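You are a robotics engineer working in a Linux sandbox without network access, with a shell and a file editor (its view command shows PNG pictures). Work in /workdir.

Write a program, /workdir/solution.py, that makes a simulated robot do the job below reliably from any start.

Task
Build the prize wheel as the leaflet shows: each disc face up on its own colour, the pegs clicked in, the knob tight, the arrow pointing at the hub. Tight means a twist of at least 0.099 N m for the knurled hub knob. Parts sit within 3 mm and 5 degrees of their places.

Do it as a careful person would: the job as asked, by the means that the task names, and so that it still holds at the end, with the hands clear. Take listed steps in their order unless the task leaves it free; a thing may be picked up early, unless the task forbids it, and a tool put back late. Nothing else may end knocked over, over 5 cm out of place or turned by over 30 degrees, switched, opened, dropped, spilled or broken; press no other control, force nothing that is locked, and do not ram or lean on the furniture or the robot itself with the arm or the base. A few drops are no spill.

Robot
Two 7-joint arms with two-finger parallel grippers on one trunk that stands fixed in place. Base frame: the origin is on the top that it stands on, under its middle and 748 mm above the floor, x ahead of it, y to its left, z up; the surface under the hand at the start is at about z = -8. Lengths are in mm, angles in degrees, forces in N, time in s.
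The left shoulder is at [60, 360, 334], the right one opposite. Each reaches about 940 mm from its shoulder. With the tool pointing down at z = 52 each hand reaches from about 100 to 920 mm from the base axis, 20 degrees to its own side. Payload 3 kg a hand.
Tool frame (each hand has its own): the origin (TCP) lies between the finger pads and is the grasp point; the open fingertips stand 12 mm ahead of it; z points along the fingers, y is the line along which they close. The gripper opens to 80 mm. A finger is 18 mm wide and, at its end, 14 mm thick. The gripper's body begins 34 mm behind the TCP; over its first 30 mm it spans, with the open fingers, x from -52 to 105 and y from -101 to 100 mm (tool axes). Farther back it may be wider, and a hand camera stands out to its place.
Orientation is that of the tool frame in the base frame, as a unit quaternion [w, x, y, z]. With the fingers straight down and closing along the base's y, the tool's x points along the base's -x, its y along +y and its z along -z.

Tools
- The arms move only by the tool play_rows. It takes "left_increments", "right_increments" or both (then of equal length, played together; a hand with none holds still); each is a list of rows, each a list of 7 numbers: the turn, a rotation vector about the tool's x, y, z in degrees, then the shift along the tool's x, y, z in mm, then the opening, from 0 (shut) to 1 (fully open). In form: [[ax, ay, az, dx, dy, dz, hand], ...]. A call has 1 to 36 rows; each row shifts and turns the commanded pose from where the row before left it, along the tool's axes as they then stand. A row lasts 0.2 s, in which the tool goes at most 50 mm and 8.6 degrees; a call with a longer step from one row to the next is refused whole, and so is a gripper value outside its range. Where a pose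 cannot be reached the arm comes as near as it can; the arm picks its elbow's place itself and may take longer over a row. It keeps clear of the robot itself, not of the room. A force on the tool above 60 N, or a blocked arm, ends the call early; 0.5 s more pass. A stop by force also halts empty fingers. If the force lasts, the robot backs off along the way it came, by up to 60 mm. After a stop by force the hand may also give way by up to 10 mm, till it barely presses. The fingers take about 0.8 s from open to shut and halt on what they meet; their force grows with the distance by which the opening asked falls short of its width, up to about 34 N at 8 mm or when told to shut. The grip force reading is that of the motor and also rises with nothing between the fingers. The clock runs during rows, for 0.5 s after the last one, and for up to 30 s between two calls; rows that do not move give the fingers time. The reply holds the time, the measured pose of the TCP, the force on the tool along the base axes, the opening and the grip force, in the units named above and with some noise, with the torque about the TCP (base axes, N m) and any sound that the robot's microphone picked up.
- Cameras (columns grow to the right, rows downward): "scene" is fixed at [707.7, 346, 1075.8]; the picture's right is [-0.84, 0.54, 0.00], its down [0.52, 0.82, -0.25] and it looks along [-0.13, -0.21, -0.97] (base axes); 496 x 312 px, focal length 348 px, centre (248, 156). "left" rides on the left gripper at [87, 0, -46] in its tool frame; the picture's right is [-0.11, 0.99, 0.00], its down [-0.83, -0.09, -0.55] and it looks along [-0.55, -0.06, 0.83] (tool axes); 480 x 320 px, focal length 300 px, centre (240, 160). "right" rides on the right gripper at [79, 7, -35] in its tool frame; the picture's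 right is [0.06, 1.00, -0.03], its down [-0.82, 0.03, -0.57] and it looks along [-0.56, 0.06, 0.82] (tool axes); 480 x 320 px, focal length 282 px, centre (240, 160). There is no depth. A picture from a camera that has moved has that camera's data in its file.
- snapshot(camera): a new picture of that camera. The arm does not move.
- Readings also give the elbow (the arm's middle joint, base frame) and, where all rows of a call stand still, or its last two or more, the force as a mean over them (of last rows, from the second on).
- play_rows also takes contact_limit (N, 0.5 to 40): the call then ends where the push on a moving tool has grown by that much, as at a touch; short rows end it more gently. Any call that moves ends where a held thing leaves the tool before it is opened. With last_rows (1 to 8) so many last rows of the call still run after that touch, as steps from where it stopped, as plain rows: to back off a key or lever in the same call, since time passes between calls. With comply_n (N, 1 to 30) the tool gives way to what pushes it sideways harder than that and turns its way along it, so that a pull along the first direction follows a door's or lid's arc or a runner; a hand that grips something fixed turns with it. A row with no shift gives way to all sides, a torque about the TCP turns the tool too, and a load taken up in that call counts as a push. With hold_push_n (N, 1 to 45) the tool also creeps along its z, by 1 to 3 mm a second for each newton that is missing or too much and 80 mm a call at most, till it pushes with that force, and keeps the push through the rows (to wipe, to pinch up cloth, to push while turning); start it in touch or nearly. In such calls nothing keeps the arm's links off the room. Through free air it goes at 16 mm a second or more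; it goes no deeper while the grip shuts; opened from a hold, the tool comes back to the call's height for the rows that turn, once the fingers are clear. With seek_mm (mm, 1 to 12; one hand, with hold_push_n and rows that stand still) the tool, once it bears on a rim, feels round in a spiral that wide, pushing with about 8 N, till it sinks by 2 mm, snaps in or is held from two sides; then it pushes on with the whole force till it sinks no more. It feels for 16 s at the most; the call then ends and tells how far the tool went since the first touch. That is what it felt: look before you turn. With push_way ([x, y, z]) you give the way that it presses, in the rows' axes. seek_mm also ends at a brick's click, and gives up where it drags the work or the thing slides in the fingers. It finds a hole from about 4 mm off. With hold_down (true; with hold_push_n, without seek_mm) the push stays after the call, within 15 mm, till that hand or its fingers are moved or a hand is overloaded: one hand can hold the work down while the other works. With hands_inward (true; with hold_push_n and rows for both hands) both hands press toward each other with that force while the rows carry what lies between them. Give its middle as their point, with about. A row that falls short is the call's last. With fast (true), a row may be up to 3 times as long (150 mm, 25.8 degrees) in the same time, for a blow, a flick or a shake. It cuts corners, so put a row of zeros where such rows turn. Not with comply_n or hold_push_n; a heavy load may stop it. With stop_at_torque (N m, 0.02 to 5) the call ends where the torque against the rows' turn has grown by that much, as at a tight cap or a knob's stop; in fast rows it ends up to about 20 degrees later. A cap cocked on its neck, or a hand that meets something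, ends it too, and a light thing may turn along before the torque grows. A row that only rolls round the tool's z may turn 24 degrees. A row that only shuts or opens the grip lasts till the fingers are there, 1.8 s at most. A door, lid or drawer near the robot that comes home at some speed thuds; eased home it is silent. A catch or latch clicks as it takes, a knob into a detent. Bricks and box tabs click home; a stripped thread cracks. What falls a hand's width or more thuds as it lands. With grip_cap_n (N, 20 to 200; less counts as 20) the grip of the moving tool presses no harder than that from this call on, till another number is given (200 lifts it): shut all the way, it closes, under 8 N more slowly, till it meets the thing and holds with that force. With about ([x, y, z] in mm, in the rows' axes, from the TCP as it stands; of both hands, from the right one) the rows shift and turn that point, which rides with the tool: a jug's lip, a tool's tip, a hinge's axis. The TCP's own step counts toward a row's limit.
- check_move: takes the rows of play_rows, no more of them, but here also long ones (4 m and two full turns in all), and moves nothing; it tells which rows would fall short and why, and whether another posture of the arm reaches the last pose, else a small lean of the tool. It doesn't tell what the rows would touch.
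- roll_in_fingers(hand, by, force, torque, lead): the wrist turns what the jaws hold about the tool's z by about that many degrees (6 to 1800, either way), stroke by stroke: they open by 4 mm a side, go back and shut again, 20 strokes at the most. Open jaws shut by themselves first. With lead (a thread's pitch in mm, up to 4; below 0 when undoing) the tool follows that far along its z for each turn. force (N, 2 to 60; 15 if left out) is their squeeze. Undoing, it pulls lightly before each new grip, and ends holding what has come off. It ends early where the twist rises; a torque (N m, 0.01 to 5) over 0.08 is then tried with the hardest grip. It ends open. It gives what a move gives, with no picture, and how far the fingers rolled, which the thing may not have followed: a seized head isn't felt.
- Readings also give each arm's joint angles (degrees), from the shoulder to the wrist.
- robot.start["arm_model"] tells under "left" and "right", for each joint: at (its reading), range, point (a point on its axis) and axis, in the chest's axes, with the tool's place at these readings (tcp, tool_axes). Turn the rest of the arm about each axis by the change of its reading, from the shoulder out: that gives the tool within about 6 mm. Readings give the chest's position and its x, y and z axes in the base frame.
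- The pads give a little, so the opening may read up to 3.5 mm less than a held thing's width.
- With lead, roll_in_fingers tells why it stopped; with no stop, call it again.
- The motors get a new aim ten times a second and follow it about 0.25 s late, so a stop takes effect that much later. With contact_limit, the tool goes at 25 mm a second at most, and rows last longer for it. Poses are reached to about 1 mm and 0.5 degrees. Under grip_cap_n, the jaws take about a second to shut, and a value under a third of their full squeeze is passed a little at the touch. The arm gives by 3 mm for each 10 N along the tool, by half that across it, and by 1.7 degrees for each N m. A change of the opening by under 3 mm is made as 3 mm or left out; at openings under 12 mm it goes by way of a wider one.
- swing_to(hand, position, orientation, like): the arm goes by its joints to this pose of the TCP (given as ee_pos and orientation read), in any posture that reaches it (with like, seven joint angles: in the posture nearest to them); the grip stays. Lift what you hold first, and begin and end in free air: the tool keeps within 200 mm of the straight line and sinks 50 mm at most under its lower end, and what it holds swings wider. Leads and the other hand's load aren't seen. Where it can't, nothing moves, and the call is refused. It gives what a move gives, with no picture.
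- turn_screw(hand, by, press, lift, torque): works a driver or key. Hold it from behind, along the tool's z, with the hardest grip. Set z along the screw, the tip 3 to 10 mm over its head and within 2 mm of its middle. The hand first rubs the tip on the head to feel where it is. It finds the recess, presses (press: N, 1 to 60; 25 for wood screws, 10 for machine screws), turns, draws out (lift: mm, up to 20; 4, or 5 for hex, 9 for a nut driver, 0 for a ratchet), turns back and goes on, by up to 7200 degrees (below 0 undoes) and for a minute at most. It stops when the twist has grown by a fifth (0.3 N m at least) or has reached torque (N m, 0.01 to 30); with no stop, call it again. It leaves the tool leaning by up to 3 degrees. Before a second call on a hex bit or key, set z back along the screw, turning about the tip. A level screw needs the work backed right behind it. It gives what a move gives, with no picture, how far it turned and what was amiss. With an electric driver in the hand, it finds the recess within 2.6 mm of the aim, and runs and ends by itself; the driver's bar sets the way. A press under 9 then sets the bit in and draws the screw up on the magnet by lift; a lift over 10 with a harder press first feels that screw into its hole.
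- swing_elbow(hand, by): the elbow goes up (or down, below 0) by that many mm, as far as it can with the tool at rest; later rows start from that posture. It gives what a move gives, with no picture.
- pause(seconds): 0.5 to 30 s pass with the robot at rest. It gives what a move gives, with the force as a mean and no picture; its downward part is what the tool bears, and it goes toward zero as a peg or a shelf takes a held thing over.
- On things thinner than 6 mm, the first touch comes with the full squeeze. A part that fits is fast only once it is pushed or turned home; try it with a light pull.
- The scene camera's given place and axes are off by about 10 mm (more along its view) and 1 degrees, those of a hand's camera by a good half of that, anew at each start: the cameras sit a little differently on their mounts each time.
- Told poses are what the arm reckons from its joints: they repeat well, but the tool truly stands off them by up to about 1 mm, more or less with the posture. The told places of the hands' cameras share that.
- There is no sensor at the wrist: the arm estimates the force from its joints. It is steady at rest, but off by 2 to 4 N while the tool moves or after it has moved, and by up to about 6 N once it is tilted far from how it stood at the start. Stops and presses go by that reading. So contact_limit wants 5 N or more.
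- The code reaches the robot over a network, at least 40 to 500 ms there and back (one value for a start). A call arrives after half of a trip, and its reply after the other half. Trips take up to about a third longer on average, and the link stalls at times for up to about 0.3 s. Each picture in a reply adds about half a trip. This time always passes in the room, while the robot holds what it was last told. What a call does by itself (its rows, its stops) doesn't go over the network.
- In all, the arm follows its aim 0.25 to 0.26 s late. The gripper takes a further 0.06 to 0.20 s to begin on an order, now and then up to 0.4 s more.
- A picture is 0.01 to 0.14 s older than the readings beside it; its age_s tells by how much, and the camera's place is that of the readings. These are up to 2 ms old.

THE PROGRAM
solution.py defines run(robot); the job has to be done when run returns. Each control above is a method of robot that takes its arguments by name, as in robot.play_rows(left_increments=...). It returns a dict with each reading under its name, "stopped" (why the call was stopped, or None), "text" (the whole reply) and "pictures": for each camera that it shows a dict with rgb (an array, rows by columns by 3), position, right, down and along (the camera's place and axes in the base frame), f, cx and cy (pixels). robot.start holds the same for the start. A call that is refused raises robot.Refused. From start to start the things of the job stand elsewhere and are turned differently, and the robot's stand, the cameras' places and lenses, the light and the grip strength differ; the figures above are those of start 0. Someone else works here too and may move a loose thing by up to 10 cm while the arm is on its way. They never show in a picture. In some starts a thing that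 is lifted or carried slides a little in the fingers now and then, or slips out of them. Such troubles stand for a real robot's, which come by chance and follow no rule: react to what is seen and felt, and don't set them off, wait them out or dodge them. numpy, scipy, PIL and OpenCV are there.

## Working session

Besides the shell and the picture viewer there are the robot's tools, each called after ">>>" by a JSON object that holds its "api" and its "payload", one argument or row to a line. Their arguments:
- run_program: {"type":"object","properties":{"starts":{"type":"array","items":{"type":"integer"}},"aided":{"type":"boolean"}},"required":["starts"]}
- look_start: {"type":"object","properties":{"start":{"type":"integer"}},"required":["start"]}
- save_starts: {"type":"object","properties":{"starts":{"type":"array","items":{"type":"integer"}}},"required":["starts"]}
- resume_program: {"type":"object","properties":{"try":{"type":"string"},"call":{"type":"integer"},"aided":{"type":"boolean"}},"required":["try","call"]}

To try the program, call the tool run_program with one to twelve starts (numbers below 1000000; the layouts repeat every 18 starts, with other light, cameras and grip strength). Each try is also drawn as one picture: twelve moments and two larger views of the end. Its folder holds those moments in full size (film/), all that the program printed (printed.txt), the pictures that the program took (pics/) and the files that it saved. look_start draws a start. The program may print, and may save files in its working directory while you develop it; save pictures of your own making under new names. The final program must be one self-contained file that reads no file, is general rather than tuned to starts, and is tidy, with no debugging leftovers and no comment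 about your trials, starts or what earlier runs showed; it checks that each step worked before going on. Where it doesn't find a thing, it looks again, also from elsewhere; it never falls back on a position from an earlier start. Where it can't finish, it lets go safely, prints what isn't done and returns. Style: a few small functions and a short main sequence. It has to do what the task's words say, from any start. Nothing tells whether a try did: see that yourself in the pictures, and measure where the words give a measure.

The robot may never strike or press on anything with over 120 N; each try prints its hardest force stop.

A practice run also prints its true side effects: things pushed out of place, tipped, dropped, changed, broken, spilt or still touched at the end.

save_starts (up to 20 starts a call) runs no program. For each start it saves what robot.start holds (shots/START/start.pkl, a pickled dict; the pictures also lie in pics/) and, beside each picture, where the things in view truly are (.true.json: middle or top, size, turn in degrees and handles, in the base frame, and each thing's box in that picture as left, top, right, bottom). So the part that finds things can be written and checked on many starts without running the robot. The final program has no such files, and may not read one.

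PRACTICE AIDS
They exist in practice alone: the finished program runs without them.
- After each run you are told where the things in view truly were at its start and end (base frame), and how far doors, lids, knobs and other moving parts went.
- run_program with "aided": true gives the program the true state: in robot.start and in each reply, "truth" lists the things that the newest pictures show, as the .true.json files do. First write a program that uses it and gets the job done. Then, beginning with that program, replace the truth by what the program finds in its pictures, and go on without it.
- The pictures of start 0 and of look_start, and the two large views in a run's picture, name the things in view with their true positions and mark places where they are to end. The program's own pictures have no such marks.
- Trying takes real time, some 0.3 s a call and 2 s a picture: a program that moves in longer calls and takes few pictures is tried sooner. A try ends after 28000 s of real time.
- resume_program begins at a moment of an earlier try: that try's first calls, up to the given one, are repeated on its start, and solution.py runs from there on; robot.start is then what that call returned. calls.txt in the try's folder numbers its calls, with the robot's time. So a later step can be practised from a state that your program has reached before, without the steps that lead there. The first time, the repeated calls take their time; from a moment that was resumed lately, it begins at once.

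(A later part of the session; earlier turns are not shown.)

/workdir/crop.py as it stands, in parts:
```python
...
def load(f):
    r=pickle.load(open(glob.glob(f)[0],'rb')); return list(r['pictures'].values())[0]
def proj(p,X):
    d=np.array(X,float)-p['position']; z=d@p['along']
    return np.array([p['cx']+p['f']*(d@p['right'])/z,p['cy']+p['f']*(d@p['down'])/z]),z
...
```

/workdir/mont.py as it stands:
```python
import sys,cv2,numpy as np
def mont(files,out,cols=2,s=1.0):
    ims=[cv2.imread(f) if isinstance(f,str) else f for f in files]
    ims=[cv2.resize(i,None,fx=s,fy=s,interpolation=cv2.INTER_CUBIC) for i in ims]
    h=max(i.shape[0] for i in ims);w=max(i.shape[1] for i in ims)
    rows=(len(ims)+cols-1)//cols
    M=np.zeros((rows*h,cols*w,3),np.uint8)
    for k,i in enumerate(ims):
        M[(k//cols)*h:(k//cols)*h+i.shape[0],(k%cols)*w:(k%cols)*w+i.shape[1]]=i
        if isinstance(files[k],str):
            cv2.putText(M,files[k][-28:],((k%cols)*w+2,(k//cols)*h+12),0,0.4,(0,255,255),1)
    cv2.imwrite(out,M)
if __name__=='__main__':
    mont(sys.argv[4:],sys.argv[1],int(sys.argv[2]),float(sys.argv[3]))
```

View /workdir/v/a.png

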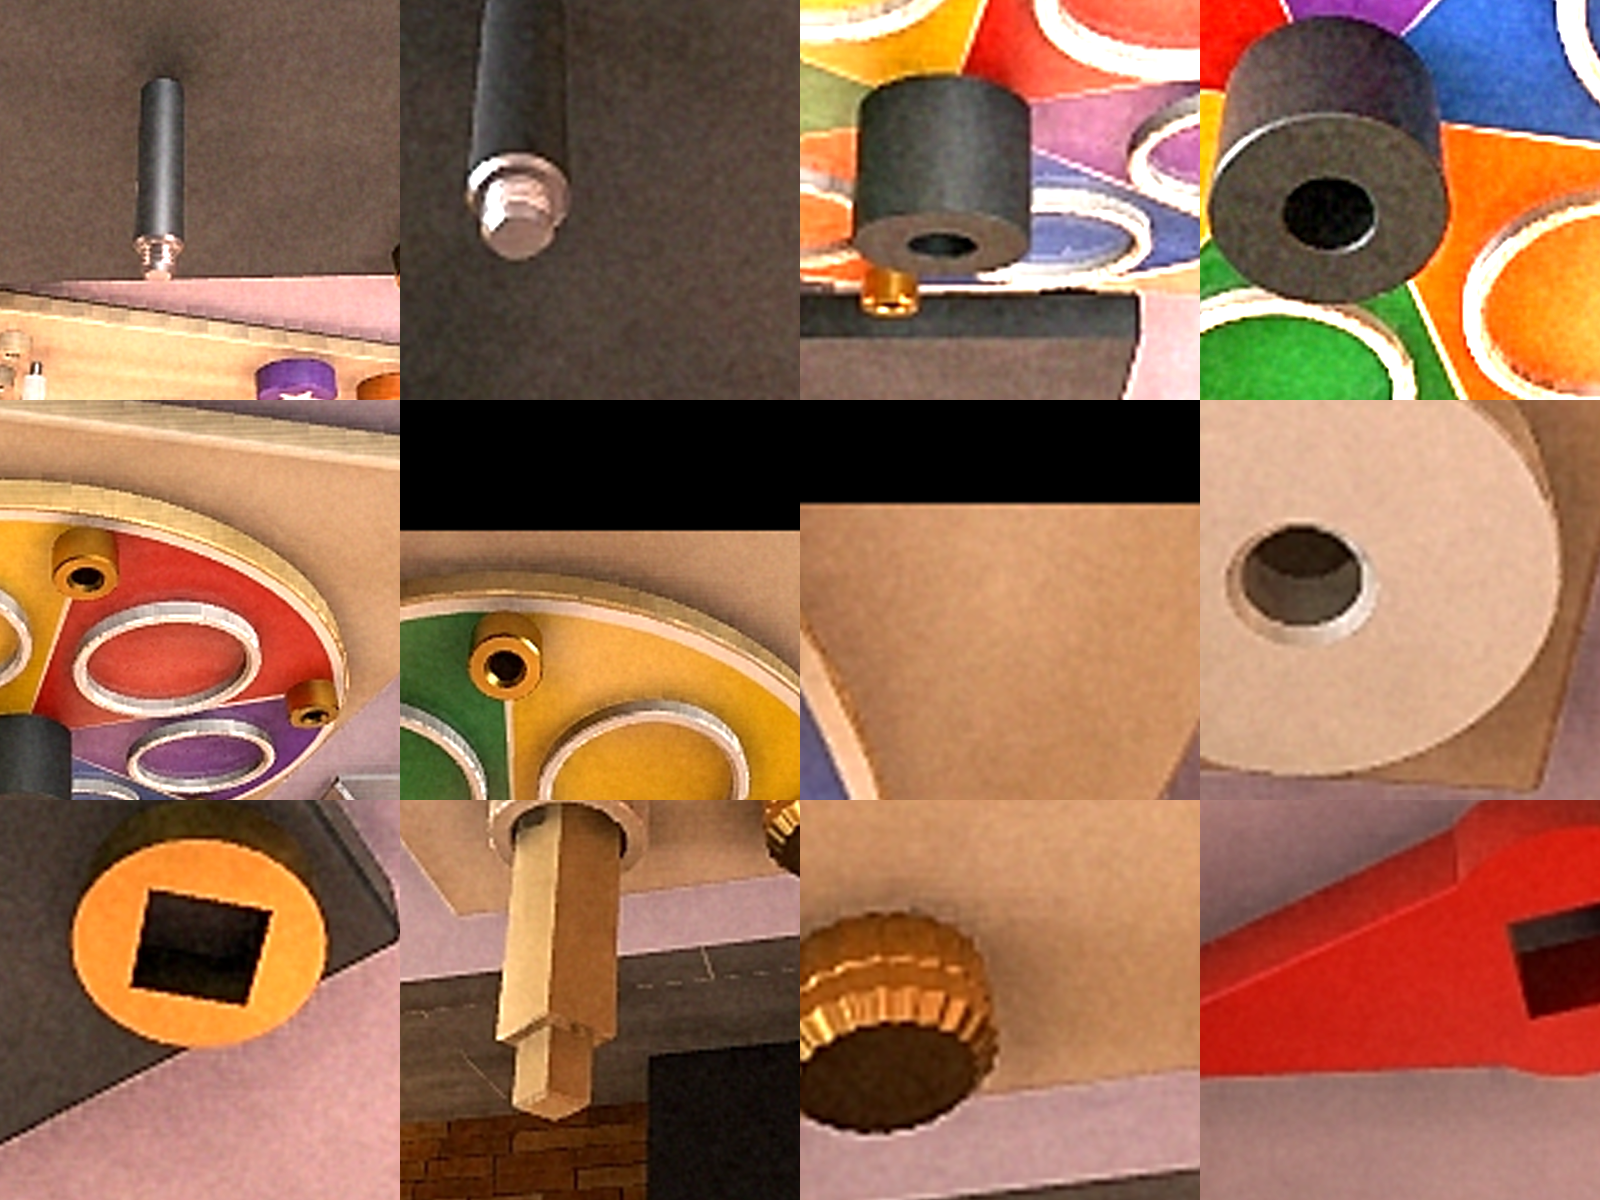

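```bash
cd /workdir; mkdir -p src; cat > src/a_geom.py <<'E'
import itertools

import cv2
import numpy as np
from scipy import ndimage
from scipy.optimize import least_squares
from scipy.spatial.transform import Rotation

X, Y, Z = np.eye(3)


# ---------------------------------------------------------------- geometry

def unit(v):
    return v / (np.linalg.norm(v, axis=-1, keepdims=True) + 1e-12)


def shift(*offset):
    """Poses are 4 x 4 matrices; this one only shifts."""
    pose = np.eye(4)
    pose[:3, 3] = np.hstack(offset)
    return pose


def turn(degrees):
    """The pose that only turns, by a rotation vector."""
    pose = np.eye(4)
    pose[:3, :3] = cv2.Rodrigues(np.radians(np.asarray(degrees, float)))[0]
    return pose


def turn_of(pose):
    return Rotation.from_matrix(pose[:3, :3]).as_rotvec(degrees=True)


def inverse(pose):
    return np.linalg.inv(pose)


def moved(pose, points):
    return np.asarray(points) @ pose[:3, :3].T + pose[:3, 3]


def polar(radius, degrees):
    angle = np.radians(degrees)
    return np.stack([radius * np.cos(angle), radius * np.sin(angle)], -1)


def bearing_of(v):
    return np.degrees(np.arctan2(v[1], v[0]))


def at_height(xy, z):
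    xy = np.asarray(xy, float)
    return np.concatenate([xy, np.broadcast_to(z, xy.shape[:-1])[..., None]], -1)


class Circle:
    def __init__(self, radius, centre=(0, 0)):
        self.radius, self.centre = radius, np.array(centre, float)

    def distance(self, xy):
        return np.linalg.norm(xy - self.centre, axis=-1) - self.radius

    def rim(self, count):
        """Points round the outline, and the outward normals there."""
        normal = polar(1, np.linspace(0, 360, count, endpoint=False))
        return self.centre + self.radius * normal, normal

    def corners(self, eye):
        """Where an upright wall on this outline shows an upright edge to the eye."""
        away = eye - self.centre
        spread = np.degrees(np.arccos(min(1, self.radius / (np.linalg.norm(away) + 1e-9))))
        normal = polar(1, bearing_of(away) + np.array([-spread, spread]))
        return self.centre + self.radius * normal, normal


class Polygon:
    def __init__(self, points):
        self.points = np.array(points, float)
        self.sides = np.roll(self.points, -1, 0) - self.points
        self.normals = unit(self.sides)[:, ::-1] * [1, -1]

    def distance(self, xy):
        d = xy[..., None, :] - self.points
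        along = np.clip((d * self.sides).sum(-1) / (self.sides ** 2).sum(-1), 0, 1)
        gap = np.linalg.norm(d - along[..., None] * self.sides, axis=-1).min(-1)
        level = (d[..., 1] >= 0) != (d[..., 1] >= self.sides[:, 1])
        crossings = (level & ((d * self.normals).sum(-1) * self.sides[:, 1] < 0)).sum(-1)
        return np.where(crossings % 2, -gap, gap)

    def rim(self, count):
        ends = np.r_[0, np.cumsum(np.linalg.norm(self.sides, axis=1))]
        place = np.interp((np.arange(count) + .5) / count * ends[-1], ends, np.arange(len(ends)))
        side = place.astype(int)
        return self.points[side] + (place - side)[:, None] * self.sides[side], self.normals[side]

    def corners(self, eye):
        before = np.roll(self.normals, 1, 0)
        sharp = (before * self.normals).sum(1) < .5
        return self.points[sharp], unit(before + self.normals)[sharp]


def square(side, centre=(0, 0), degrees=0):
    return Polygon(polar(side / 2 ** .5, degrees + np.array([45, 135, 225, 315])) + centre)


class Prism:
    """An upright piece of a part: an outline, maybe with a hole, between two heights."""

    def __init__(self, outline, foot, top, hole=None, count=40):
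        self.outline, self.foot, self.top, self.hole, self.count = outline, foot, top, hole, count

    def distance(self, points):
        flat = self.outline.distance(points[..., :2])
        if self.hole:
            flat = np.maximum(flat, -self.hole.distance(points[..., :2]))
        return np.maximum(flat, np.maximum(self.foot - points[..., 2], points[..., 2] - self.top))

    def edges(self, eye):
        """Rows of point, tangent, outward direction and whether it is a contour to the eye."""
        rows = []
        for outline, sign in [(self.outline, 1)] + [(self.hole, -1)] * bool(self.hole):
            xy, normal = outline.rim(self.count)
            out = at_height(sign * normal, 0)
            wall_seen = ((eye[:2] - xy) * out[:, :2]).sum(1) > 0
            for z, up in (self.top, 1), (self.foot, -1):
                contour = wall_seen != ((eye[2] - z) * up > 0)
                rows.append(np.c_[at_height(xy, z), np.cross(Z, out), out + up * Z, contour])
        heights = np.linspace(self.foot, self.top, self.count // 4 + 2)[1:-1]
        for xy, normal in zip(*self.outline.corners(eye[:2])):
            rows.append([[*xy, z, *Z, *normal, 0, True] for z in heights])
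        return np.vstack(rows)
E
cat > meas.py <<'E'
exec(open('src/a_geom.py').read())
import pickle,glob
from mont import mont
class V:
    def __init__(s,f):
        r=pickle.load(open(glob.glob(f)[0],'rb')); s.name,p=list(r['pictures'].items())[0]; s.r=r
        s.rgb=p['rgb'].astype(np.float32); s.f=p['f']; s.c=np.array([p['cx'],p['cy']])-.5
        s.T=shift(p['position']); s.T[:3,:3]=Rotation.from_matrix(np.array([p['right'],p['down'],p['along']]).T).as_matrix()
    def cam(s,fix): return s.T@shift(fix[:3])@turn(fix[3:6])
    def proj(s,P,fix):
        q=moved(inverse(s.cam(fix)),P); n=q[...,:2]/q[...,2:]
        return s.c+s.f*(1+fix[6]/100+fix[7]/100*(n**2).sum(-1,keepdims=True))*n
def samp(img,uv):
    uv=uv.astype(np.float32); o=cv2.remap(img,uv[...,0],uv[...,1],cv2.INTER_CUBIC,borderMode=cv2.BORDER_REPLICATE)
    return o.reshape(uv.shape[:2]+(-1,))
def visible(solids,P,eye):
    ray=P[:,None]+unit(eye-P)[:,None]*np.r_[.5,1,2,3,4.5,6,8:70:3][:,None]
    return np.min([s.distance(ray).min(1) for s in solids],0)>-.1
def fit(views,model,x0,free,tone,fix0,freefix=[],widths=(6,4,3,2,1.5,1.5),crease=False,draw=None,mm=250,minG=4,feet=True,gain=1.2):
    x=dict(x0); fix=np.array(fix0,float)
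    def world(x,v,fix):
        T,solids,used=model(x); eye=moved(inverse(T),v.cam(fix)[:3,3])
        return T,solids,eye,np.vstack([solids[i].edges(eye) for i in used])
    for w in widths:
        M=[]
        for v in views:
            T,solids,eye,E=world(x,v,fix)
            ok=visible(solids,E[:,:3],eye)&((E[:,9]>0)|crease)
            if not feet: ok&=E[:,8]>=0
            uv=v.proj(moved(T,E[:,:3]),fix); t=unit(v.proj(moved(T,E[:,:3]+.1*E[:,3:6]),fix)-uv); n=t[:,::-1]*[1,-1]
            n*=np.sign(((v.proj(moved(T,E[:,:3]+.1*E[:,6:9]),fix)-uv)*n).sum(1))[:,None]
            ok&=(uv[:,0]>5)&(uv[:,0]<474)&(uv[:,1]>5)&(uv[:,1]<getattr(v,'vmax',250))
            s=np.arange(-w-1,w+1.01,.25); img=cv2.GaussianBlur(tone(v.rgb),(0,0),.6)
            pr=sum(samp(img,uv[:,None]+t[:,None]*k+n[:,None]*s[:,None]) for k in(-1,0,1))/3
            g=(pr[:,:-4]-pr[:,4:]); g=g[...,0] if g.shape[-1]==1 else np.linalg.norm(g,axis=-1); s=s[2:-2]
            pk=(g[:,1:-1]>=g[:,:-2])&(g[:,1:-1]>g[:,2:]); k=np.argmax(pk*g[:,1:-1]*np.exp(-.5*(s[1:-1]/w)**2),1)+1; i=np.arange(len(k))
            ok&=pk[i,k-1]&(g[i,k]>minG)
            d=s[k]+.25*.5*(g[i,k-1]-g[i,k+1])/(g[i,k-1]-2*g[i,k]+g[i,k+1]-1e-9)
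            M.append((v,ok,(uv+n*d[:,None])[ok],n[ok]))
        def unpack(p):
            xx=dict(x); xx.update(zip(free,p)); f=fix.copy(); f[freefix]=p[len(free):]; return xx,f
        def res(p,split=False):
            xx,f=unpack(p); out=[]
            for v,ok,tg,n in M:
                T,_,_,E=world(xx,v,f); out.append(((v.proj(moved(T,E[ok,:3]),f)-tg)*n).sum(1))
            return out if split else np.concatenate(out+[(p-p0)*.3])
        p0=np.r_[[x[k] for k in free],fix[freefix]]
        r=least_squares(lambda d:res(p0+d),0*p0,loss='cauchy',f_scale=max(.3,w/5),max_nfev=15,x_scale=1.,jac=lambda d:np.array([(res(p0+d+1e-4*e)-res(p0+d-1e-4*e))/2e-4 for e in np.eye(len(d))]).T)
        x,fix=unpack(p0+r.x)
    print({k:round(float(x[k]),2) for k in free},'fix',list(np.round(fix,3).tolist()) if freefix else '')
    for (v,ok,tg,n),e in zip(M,res(p0+r.x,True)):
        if len(e)>3: print('   n',len(e),'mad %.2f'%np.median(abs(e)),'bias %.2f'%np.median(e),'shift',np.round(np.linalg.lstsq(n,np.clip(e,-1,1),rcond=None)[0],2),end=';')
    print()
    if draw:
        ims=[]
        for v,ok,tg,n in M:
            T,solids,eye,E=world(x,v,fix); vis=visible(solids,E[:,:3],eye); uv=v.proj(moved(T,E[vis,:3]),fix); c=(uv.min(0)+uv.max(0))/2
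            sc=440/(np.ptp(uv,axis=0).max()*1.15)
            im=cv2.convertScaleAbs(cv2.warpAffine(v.rgb[...,::-1].copy(),np.c_[np.eye(2)*sc,220-sc*c],(440,440),flags=cv2.INTER_CUBIC),alpha=gain)
            for p in (uv-c)*sc+220: cv2.circle(im,(int(p[0]*16),int(p[1]*16)),16,(255,255,0),-1,cv2.LINE_AA,4)
            ims.append(im)
        if isinstance(draw,list): draw+=ims
        else: mont(ims,draw,4)
    return x,fix
white=lambda a:a.min(-1)
colour=lambda a:a
E
cat > m1.py <<'E'
from meas import *
vs=[V(f'runs/006_start0/my_{i:03d}*.pkl') for i in range(7)]
def wheel(x):
    S=[Prism(Circle(x['ro'],polar(x['rc'],60*k)),0,x['h'],Circle(x['ri'],polar(x['rc'],60*k))) for k in range(6)]
    S+=[Prism(Circle(15),0,30)]+[Prism(Circle(8,polar(97,30+60*k)),0,9) for k in range(6)]
    return shift(x['x'],x['y'],x['z'])@turn([x['a'],x['b'],0])@turn(Z*x['yaw']),S,range(6)
x=dict(x=468,y=-267,z=11,yaw=-127,a=0,b=0,ro=27,ri=23.5,rc=63,h=4)
v=vs[0]
for yaw in(0,30):
    print(v.proj(at_height(polar(63,-127+yaw+np.arange(6)*60)+[468,-267],15),np.zeros(8)).round()*1.35)
x,fix=fit(vs[:1],wheel,x,['ro','ri','rc'],white,np.zeros(8),[0,1,2],widths=(10,8,5,3,2),draw='v/a.png')
x,fix=fit(vs,wheel,x,['x','y','z','yaw'],white,fix,[0,1,2,3,4,5],widths=(8,6,4,3))
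x,fix=fit(vs,wheel,x,['x','y','z','yaw','ro','ri','rc','h'],white,fix,[0,1,2,3,4,5],widths=(3,2,1.5))
x,fix=fit(vs,wheel,x,['x','y','z','yaw','ro','ri','rc','h','a','b'],white,fix,[0,1,2,3,4,5,6,7],widths=(2,1.5,1.5),draw='v/a.png')
E
time python3 m1.py
```

```text
[[249.75 155.25]
 [237.6  245.7 ]
 [306.45 298.35]
 [388.8  268.65]
 [406.35 182.25]
 [337.5  121.5 ]]
[[230.85 199.8 ]
 [264.6  282.15]
 [352.35 294.3 ]
 [409.05 228.15]
 [380.7  143.1 ]
 [288.9  126.9 ]]
{'ro': 29.39, 'ri': 25.87, 'rc': 60.53} fix [5.233, -0.465, 0.054, 0.0, 0.0, 0.0, 0.0, 0.0]
   n 299 mad 0.69 bias 0.02 shift [-0.04  0.06];
{'x': 468.22, 'y': -267.48, 'z': 13.37, 'yaw': -125.65} fix [0.076, -3.258, -7.106, -0.55, 1.13, -0.807, 0.0, 0.0]
   n 386 mad 1.12 bias 0.05 shift [-0.08 -0.03];   n 299 mad 1.17 bias 0.22 shift [-0.01  0.2 ];   n 390 mad 1.03 bias 0.17 shift [-0.16 -0.06];   n 443 mad 1.19 bias 0.16 shift [-0.03 -0.08];   n 360 mad 1.01 bias 0.08 shift [-0.07  0.05];   n 348 mad 1.08 bias 0.29 shift [ 0.06 -0.01];   n 383 mad 1.04 bias 0.21 shift [-0.21 -0.03];
{'x': 468.2, 'y': -267.23, 'z': 13.29, 'yaw': -125.95, 'ro': 29.96, 'ri': 26.63, 'rc': 64.02, 'h': 3.37} fix [2.294, -4.565, -19.673, -0.728, 0.915, -0.64, 0.0, 0.0]
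   n 293 mad 0.63 bias -0.04 shift [-0.11 -0.02];   n 285 mad 0.63 bias -0.11 shift [0.   0.05];   n 312 mad 0.59 bias -0.02 shift [-0.23 -0.04];   n 362 mad 0.56 bias 0.09 shift [-0.2   0.04];   n 315 mad 0.78 bias 0.09 shift [0.01 0.1 ];   n 305 mad 0.58 bias -0.02 shift [-0.08  0.04];   n 322 mad 0.64 bias 0.08 shift [-0.19  0.04];
{'x': 468.26, 'y': -267.29, 'z': 14.3, 'yaw': -126.41, 'ro': 29.36, 'ri': 25.84, 'rc': 64.58, 'h': 2.82, 'a': -0.1, 'b': 0.24} fix [3.837, -3.413, -19.752, -0.596, 0.796, -0.168, -0.179, -5.156]
   n 304 mad 0.50 bias -0.09 shift [-0.19 -0.13];   n 286 mad 0.53 bias -0.09 shift [-0.03  0.02];   n 309 mad 0.48 bias 0.04 shift [-0.2   0.03];   n 364 mad 0.51 bias 0.06 shift [-0.19  0.13];   n 329 mad 0.63 bias -0.03 shift [-0.04 -0.06];   n 342 mad 0.53 bias 0.00 shift [-0.1  -0.05];   n 356 mad 0.69 bias 0.17 shift [-0.19  0.  ];
real	0m41.498s
user	0m54.396s
sys	0m0.084s
```

View /workdir/v/a.png

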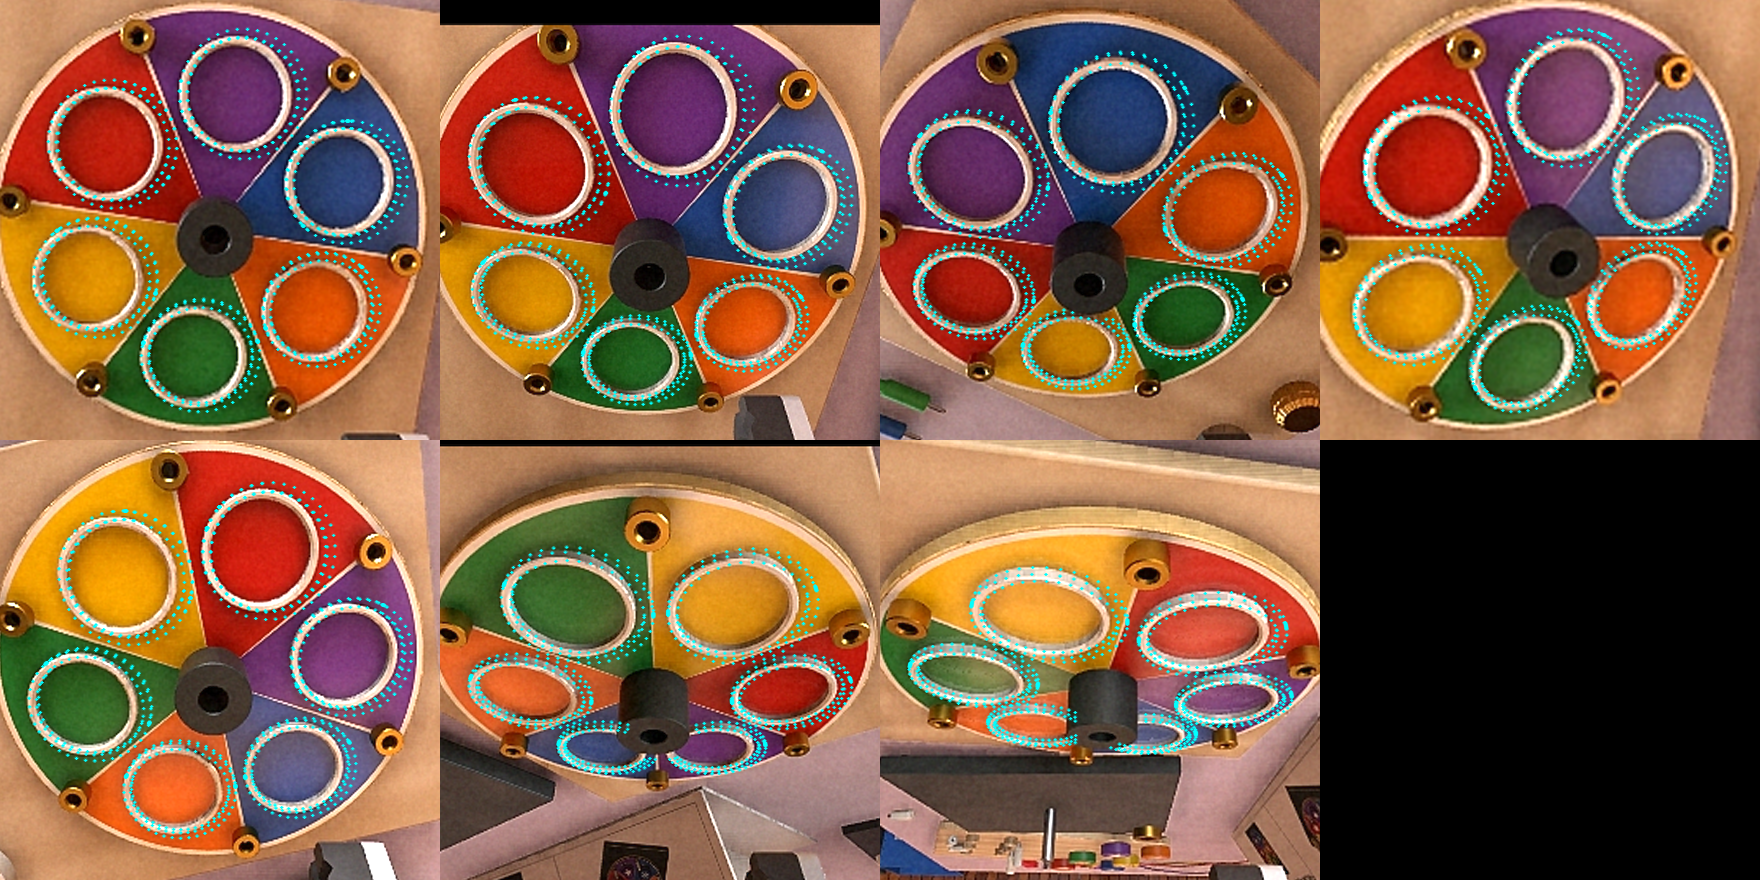

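```bash
cd /workdir; cat > m1.py <<'E'
from meas import *
vs=[V(f'runs/006_start0/my_{i:03d}*.pkl') for i in range(7)]
def wheel(x):
    S=[Prism(Circle(x['ro'],polar(x['rc'],60*k)),0,x['h'],Circle(x['ri'],polar(x['rc'],60*k))) for k in range(6)]
    S+=[Prism(Circle(x['hr']),0,x['hh'],Circle(x['hi']))]+[Prism(Circle(x['sr'],polar(x['sc'],30+60*k)),0,x['sh'],Circle(x['si'],polar(x['sc'],30+60*k)),count=20) for k in range(6)]
    S+=[Prism(Circle(x['R']),-x['t'],0,count=120)]
    return shift(x['x'],x['y'],x['z'])@turn([x['a'],x['b'],0])@turn(Z*x['yaw']),S,x['use']
x=dict(x=468.2,y=-267.3,z=13,yaw=-126.6,a=0,b=0,ro=26.3,ri=23.2,rc=63,h=4,hr=15,hh=28,hi=6,sr=8,sc=97,sh=9,si=4,R=106.5,t=8,use=range(6))
x,fix=fit(vs,wheel,x,[],white,[-5,-3,-3,0,0,0,0,0],[0,1,2],widths=(12,10,8,5,3,2))
x,fix=fit(vs,wheel,x,['x','y','z','yaw','ro','ri','rc','h'],white,fix,[0,1,2,3,4,5],widths=(4,3,2,1.5))
fit(vs,wheel,x,['x','y','z','yaw','ro','ri','rc','h','a','b'],white,fix,[0,1,2,3,4,5,6,7],widths=(2,1.5,1.5))
x['use']=[6]; x,_=fit(vs,wheel,x,['hr','hh','hi'],colour,fix,widths=(4,3,2),crease=True)
x['use']=range(7,13); x,_=fit(vs,wheel,x,['sr','sc','sh','si'],colour,fix,widths=(3,2,2))
x['use']=[13]; x,_=fit(vs,wheel,x,['R','t'],colour,fix,widths=(2,1.5),draw='v/a.png')
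pickle.dump(fix,open('fix0r.pkl','wb'))
E
time python3 m1.py
```

```text
{} fix [10.859, -0.655, -17.859, 0.0, 0.0, 0.0, 0.0, 0.0]
   n 563 mad 0.80 bias 0.18 shift [0.35 0.02];   n 512 mad 0.61 bias 0.25 shift [-0.15 -0.07];   n 572 mad 0.78 bias 0.32 shift [-0.11 -0.11];   n 592 mad 0.84 bias 0.28 shift [0.65 0.01];   n 564 mad 0.85 bias 0.25 shift [-0.07  0.01];   n 491 mad 0.67 bias 0.09 shift [-0.26 -0.12];   n 483 mad 0.63 bias 0.15 shift [-0.28  0.1 ];
{'x': 468.31, 'y': -267.23, 'z': 12.86, 'yaw': -126.38, 'ro': 26.2, 'ri': 22.9, 'rc': 65.12, 'h': 4.21} fix [7.606, -0.028, -23.117, 0.084, 0.749, -0.168, 0.0, 0.0]
   n 600 mad 0.21 bias -0.07 shift [ 0.25 -0.12];   n 577 mad 0.17 bias -0.07 shift [ 0.01 -0.07];   n 594 mad 0.22 bias 0.03 shift [-0.09 -0.11];   n 599 mad 0.15 bias 0.05 shift [-0.09 -0.06];   n 576 mad 0.20 bias 0.03 shift [ 0.07 -0.04];   n 513 mad 0.31 bias 0.10 shift [-0.02 -0.17];   n 511 mad 0.24 bias 0.02 shift [-0.36  0.06];
{'x': 468.31, 'y': -267.21, 'z': 12.92, 'yaw': -126.36, 'ro': 26.11, 'ri': 22.8, 'rc': 64.85, 'h': 4.23, 'a': 0.08, 'b': 0.01} fix [7.527, 0.017, -22.784, 0.082, 0.764, -0.178, 0.329, -0.851]
   n 599 mad 0.21 bias -0.04 shift [ 0.22 -0.17];   n 577 mad 0.17 bias -0.09 shift [-0.03  0.  ];   n 594 mad 0.22 bias 0.01 shift [-0.08  0.  ];   n 599 mad 0.15 bias 0.06 shift [-0.09 -0.08];   n 576 mad 0.20 bias 0.04 shift [ 0.06 -0.02];   n 516 mad 0.30 bias 0.11 shift [-0.02 -0.12];   n 509 mad 0.24 bias 0.04 shift [-0.36  0.06];
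{'hr': 17.15, 'hh': 27.7, 'hi': 6.41} fix 
   n 134 mad 0.31 bias 0.04 shift [-0.15 -0.07];   n 122 mad 0.20 bias 0.03 shift [-0.32  0.  ];   n 120 mad 0.27 bias -0.10 shift [-0.2   0.25];   n 120 mad 0.24 bias -0.10 shift [-0.27  0.19];   n 124 mad 0.21 bias 0.07 shift [ 0.29 -0.16];   n 120 mad 0.27 bias -0.11 shift [ 0.37 -0.26];   n 120 mad 0.24 bias -0.07 shift [-0.29 -0.06];
{'sr': 7.35, 'sc': 95.63, 'sh': 8.54, 'si': 3.85} fix 
   n 285 mad 0.34 bias 0.14 shift [-0.06 -0.06];   n 213 mad 0.46 bias -0.00 shift [-0.05  0.02];   n 263 mad 0.32 bias 0.01 shift [-0.08  0.28];   n 271 mad 0.32 bias 0.11 shift [-0.17  0.15];   n 245 mad 0.34 bias 0.00 shift [0.06 0.01];   n 244 mad 0.28 bias -0.11 shift [ 0.17 -0.2 ];   n 237 mad 0.27 bias -0.00 shift [-0.23  0.  ];
{'R': 105.8, 't': 9.4} fix 
   n 112 mad 0.24 bias 0.05 shift [ 0.11 -0.02];   n 74 mad 0.28 bias -0.01 shift [0.1  0.07];   n 174 mad 0.16 bias 0.03 shift [-0.1   0.04];   n 173 mad 0.24 bias -0.07 shift [-0.05  0.16];   n 101 mad 0.36 bias 0.13 shift [0.01 0.34];   n 170 mad 0.62 bias -0.15 shift [-0.17  0.71];   n 171 mad 0.54 bias 0.29 shift [0.15 0.22];
real	0m28.440s
user	0m33.350s
sys	0m0.100s
```

View /workdir/v/a.png

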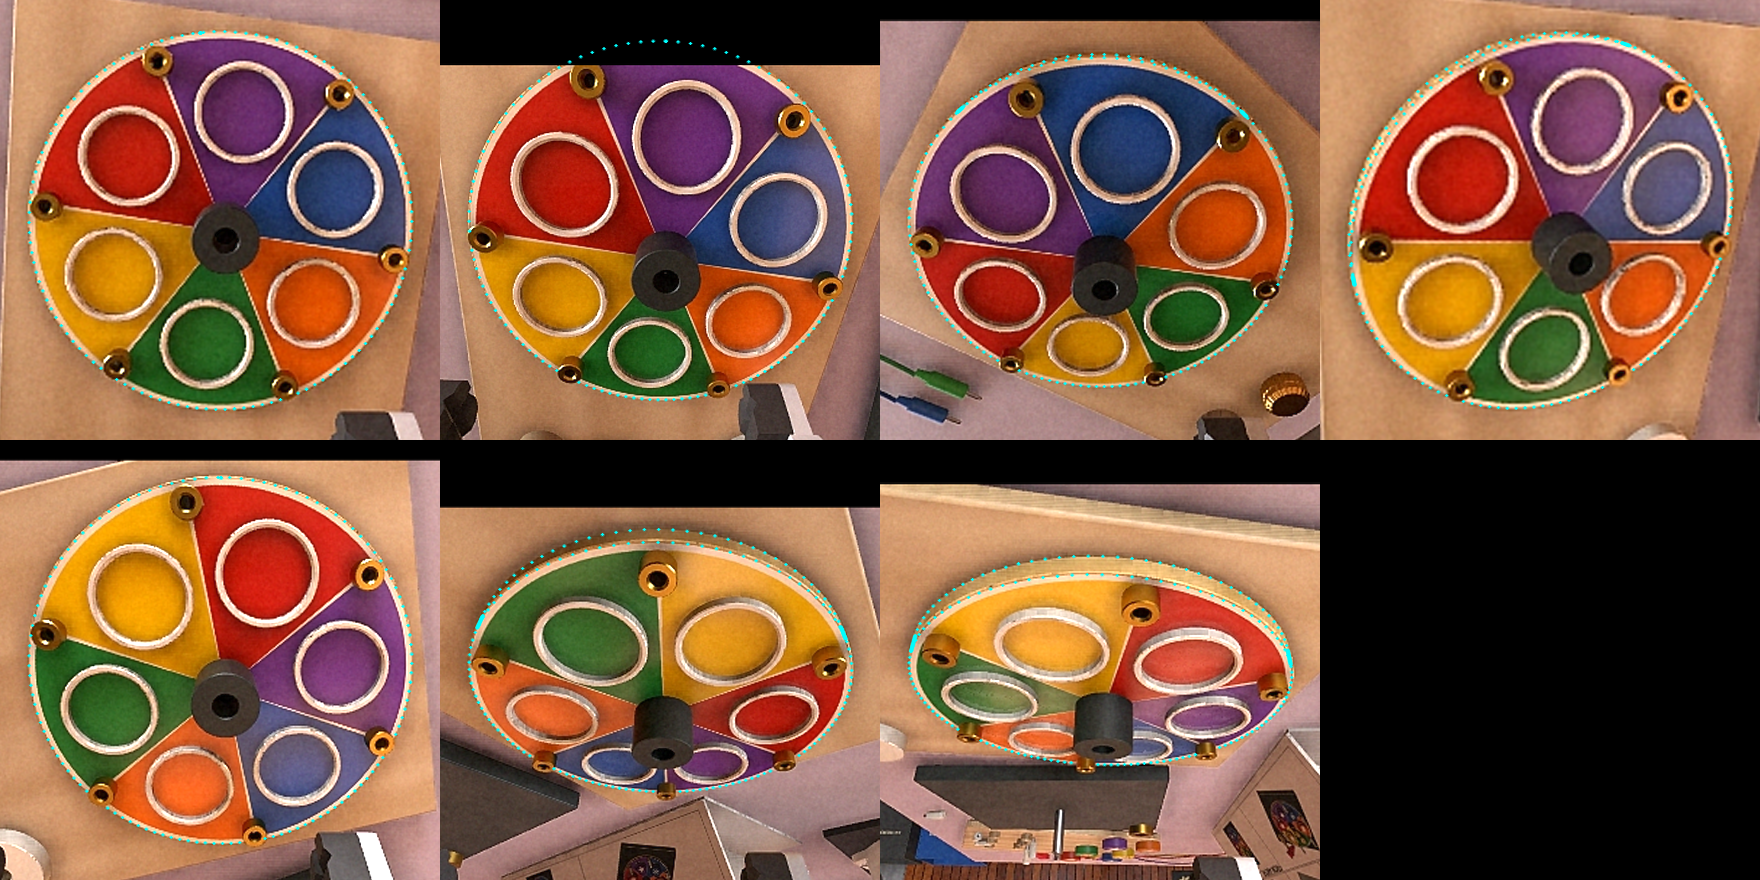

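```bash
cd /workdir; cat > m2.py <<'E'
from meas import *
A=lambda i:V(f'runs/004_start0/my_{i:03d}*.pkl'); Bb=lambda i:V(f'runs/006_start0/my_{i:03d}*.pkl')
fix=pickle.load(open('fix0r.pkl','rb'))
vs=[A(0),A(1),A(2),Bb(7),Bb(8),Bb(9),Bb(10)]
def stand(x):
    c=(x['sx'],x['sy'])
    S=[Prism(square(x['side']),-x['t'],0,count=120),Prism(Circle(x['sr'],c),0,x['sh'],square(x['hole'],c,x['hy'])),Prism(Circle(x['r1']),0,x['h1']),Prism(Circle(x['r2']),x['h1'],x['h2'],count=20)]
    return shift(x['x'],x['y'],x['z'])@turn(Z*x['yaw']),S,x['use']
x=dict(x=511,y=15,z=6,yaw=95,side=244,t=14,sx=102,sy=102,sr=17,sh=14,hole=17,hy=45,r1=6,h1=50,r2=4,h2=62,use=[0])
D=[]
x,_=fit(vs,stand,x,['x','y','z','yaw','side','t'],colour,fix,widths=(5,3,2))
x['use']=[1]; x,_=fit(vs,stand,x,['sx','sy','sr','sh','hole','hy'],colour,fix,widths=(6,4,3,2,1.5),crease=True,feet=False)
x['use']=[2,3]; x,_=fit(vs,stand,x,['r1','h1','r2','h2'],colour,fix,widths=(4,3,2,1.5),minG=8)
fit([A(2),Bb(8)],lambda x:(stand(x)[0],stand(x)[1][1:2],[0]),x,['sr'],colour,fix,widths=(1,),draw=D)
fit([A(1),Bb(7)],lambda x:(stand(x)[0],stand(x)[1][2:],[0,1]),x,['r1'],colour,fix,widths=(1,),draw=D,gain=1.6)
def bearing(x): return shift(x['x'],x['y'],x['z']),[Prism(Circle(x['r']),-x['t'],0,Circle(x['ri']))],[0]
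fit([A(5),A(6),A(7)],bearing,dict(x=642,y=-191,z=16.5,r=27.5,t=12,ri=7),['x','y','z','r','t','ri'],colour,fix,widths=(4,3,2,1.5),draw=D);D.pop()
def post(x): return shift(x['x'],x['y'],4.4)@turn(Z*x['yaw']),[Prism(square(x['a']),0,x['h1']),Prism(square(x['b']),x['h1'],x['h2']),Prism(Circle(x['r']),0,x['h'],Circle(x['ri']))],[0,1,2]
fit([A(6),A(7)],post,dict(x=631,y=-354,yaw=-149,a=16,b=10,h1=63,h2=75,r=15,h=12,ri=12),['x','y','yaw','a','b','h1','h2','r','h','ri'],colour,fix,widths=(4,3,2,1.5),draw=D,crease=True)
def knob(x): return shift(x['x'],x['y'],4.4),[Prism(Circle(x['r']),0,x['h1']),Prism(Circle(x['r2']),x['h2']-.1,x['h2'])],[0,1]
v=A(6); d=v.cam(fix); ray=d[:3,:3]@np.r_[(np.array([380/1.35,(1064-864)/1.35])-v.c)/v.f,1]; c=d[:3,3]+ray*(14-d[2,3])/ray[2]; print(c)
fit([A(6),A(7),A(5)],knob,dict(x=c[0],y=c[1],r=14,r2=11.5,h1=15,h2=19),['x','y','r','r2','h1','h2'],colour,fix,widths=(5,4,3,2,1.5),draw=D,crease=True)
mont(D,'v/a.png',4)
E
time python3 m2.py | cut -c1-300
```

```text
{'x': 511.06, 'y': 15.11, 'z': 10.92, 'yaw': 95.55, 'side': 242.61, 't': 14.69} fix 
   n 124 mad 0.18 bias -0.14 shift [0.01 0.02];   n 72 mad 0.23 bias -0.14 shift [ 0.14 -0.17];   n 56 mad 0.19 bias 0.12 shift [ 0.12 -0.23];   n 74 mad 0.23 bias 0.17 shift [-0.03  0.11];   n 116 mad 0.24 bias 0.02 shift [-0.29 -0.3 ];   n 131 mad 0.17 bias 0.06 shift [0.16 0.04];   n 89 mad 0.37 
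{'sx': 98.99, 'sy': 99.82, 'sr': 17.23, 'sh': 11.92, 'hole': 16.44, 'hy': 45.24} fix 
   n 100 mad 0.12 bias -0.07 shift [ 0.06 -0.13];   n 97 mad 0.69 bias 0.23 shift [ 0.35 -0.96];   n 100 mad 0.17 bias 0.13 shift [-0.14  0.18];   n 100 mad 0.24 bias 0.02 shift [-0.26 -0.3 ];   n 66 mad 0.16 bias -0.00 shift [ 0.13 -0.02];   n 100 mad 0.18 bias -0.01 shift [0.13 0.24];
{'r1': 5.9, 'h1': 48.65, 'r2': 2.79, 'h2': 65.32} fix 
   n 84 mad 0.59 bias 0.33 shift [0.34 0.36];   n 69 mad 0.33 bias -0.07 shift [ 0.22 -0.03];   n 78 mad 0.38 bias -0.10 shift [-0.05 -0.31];   n 66 mad 0.31 bias 0.08 shift [-0.04  0.37];   n 70 mad 0.29 bias 0.04 shift [-0.1  -0.25];   n 69 mad 0.47 bias 0.15 shift [0.35 0.44];
{'sr': 17.19} fix 
   n 72 mad 0.57 bias -0.28 shift [ 0.31 -0.81];   n 95 mad 0.40 bias -0.02 shift [-0.39 -0.52];
{'r1': 5.95} fix 
   n 74 mad 0.36 bias 0.02 shift [ 0.12 -0.07];   n 78 mad 0.31 bias -0.10 shift [-0.03 -0.31];
{'x': 641.22, 'y': -191.78, 'z': 16.14, 'r': 27.35, 't': 11.14, 'ri': 7.16} fix 
   n 94 mad 0.20 bias -0.07 shift [ 0.06 -0.31];   n 90 mad 0.15 bias -0.03 shift [-0.04  0.12];   n 59 mad 0.85 bias 0.65 shift [-0.59  0.66];Traceback (most recent call last):
  File "/workdir/m2.py", line 17, in <module>
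    fit([A(5),A(6),A(7)],bearing,dict(x=642,y=-191,z=16.5,r=27.5,t=12,ri=7),['x','y','z','r','t','ri'],colour,fix,widths=(4,3,2,1.5),draw=D);D.pop()
                                                                                                                                             ~~~~~^^
IndexError: pop from empty list

real	0m4.009s
user	0m4.044s
sys	0m0.096s
```

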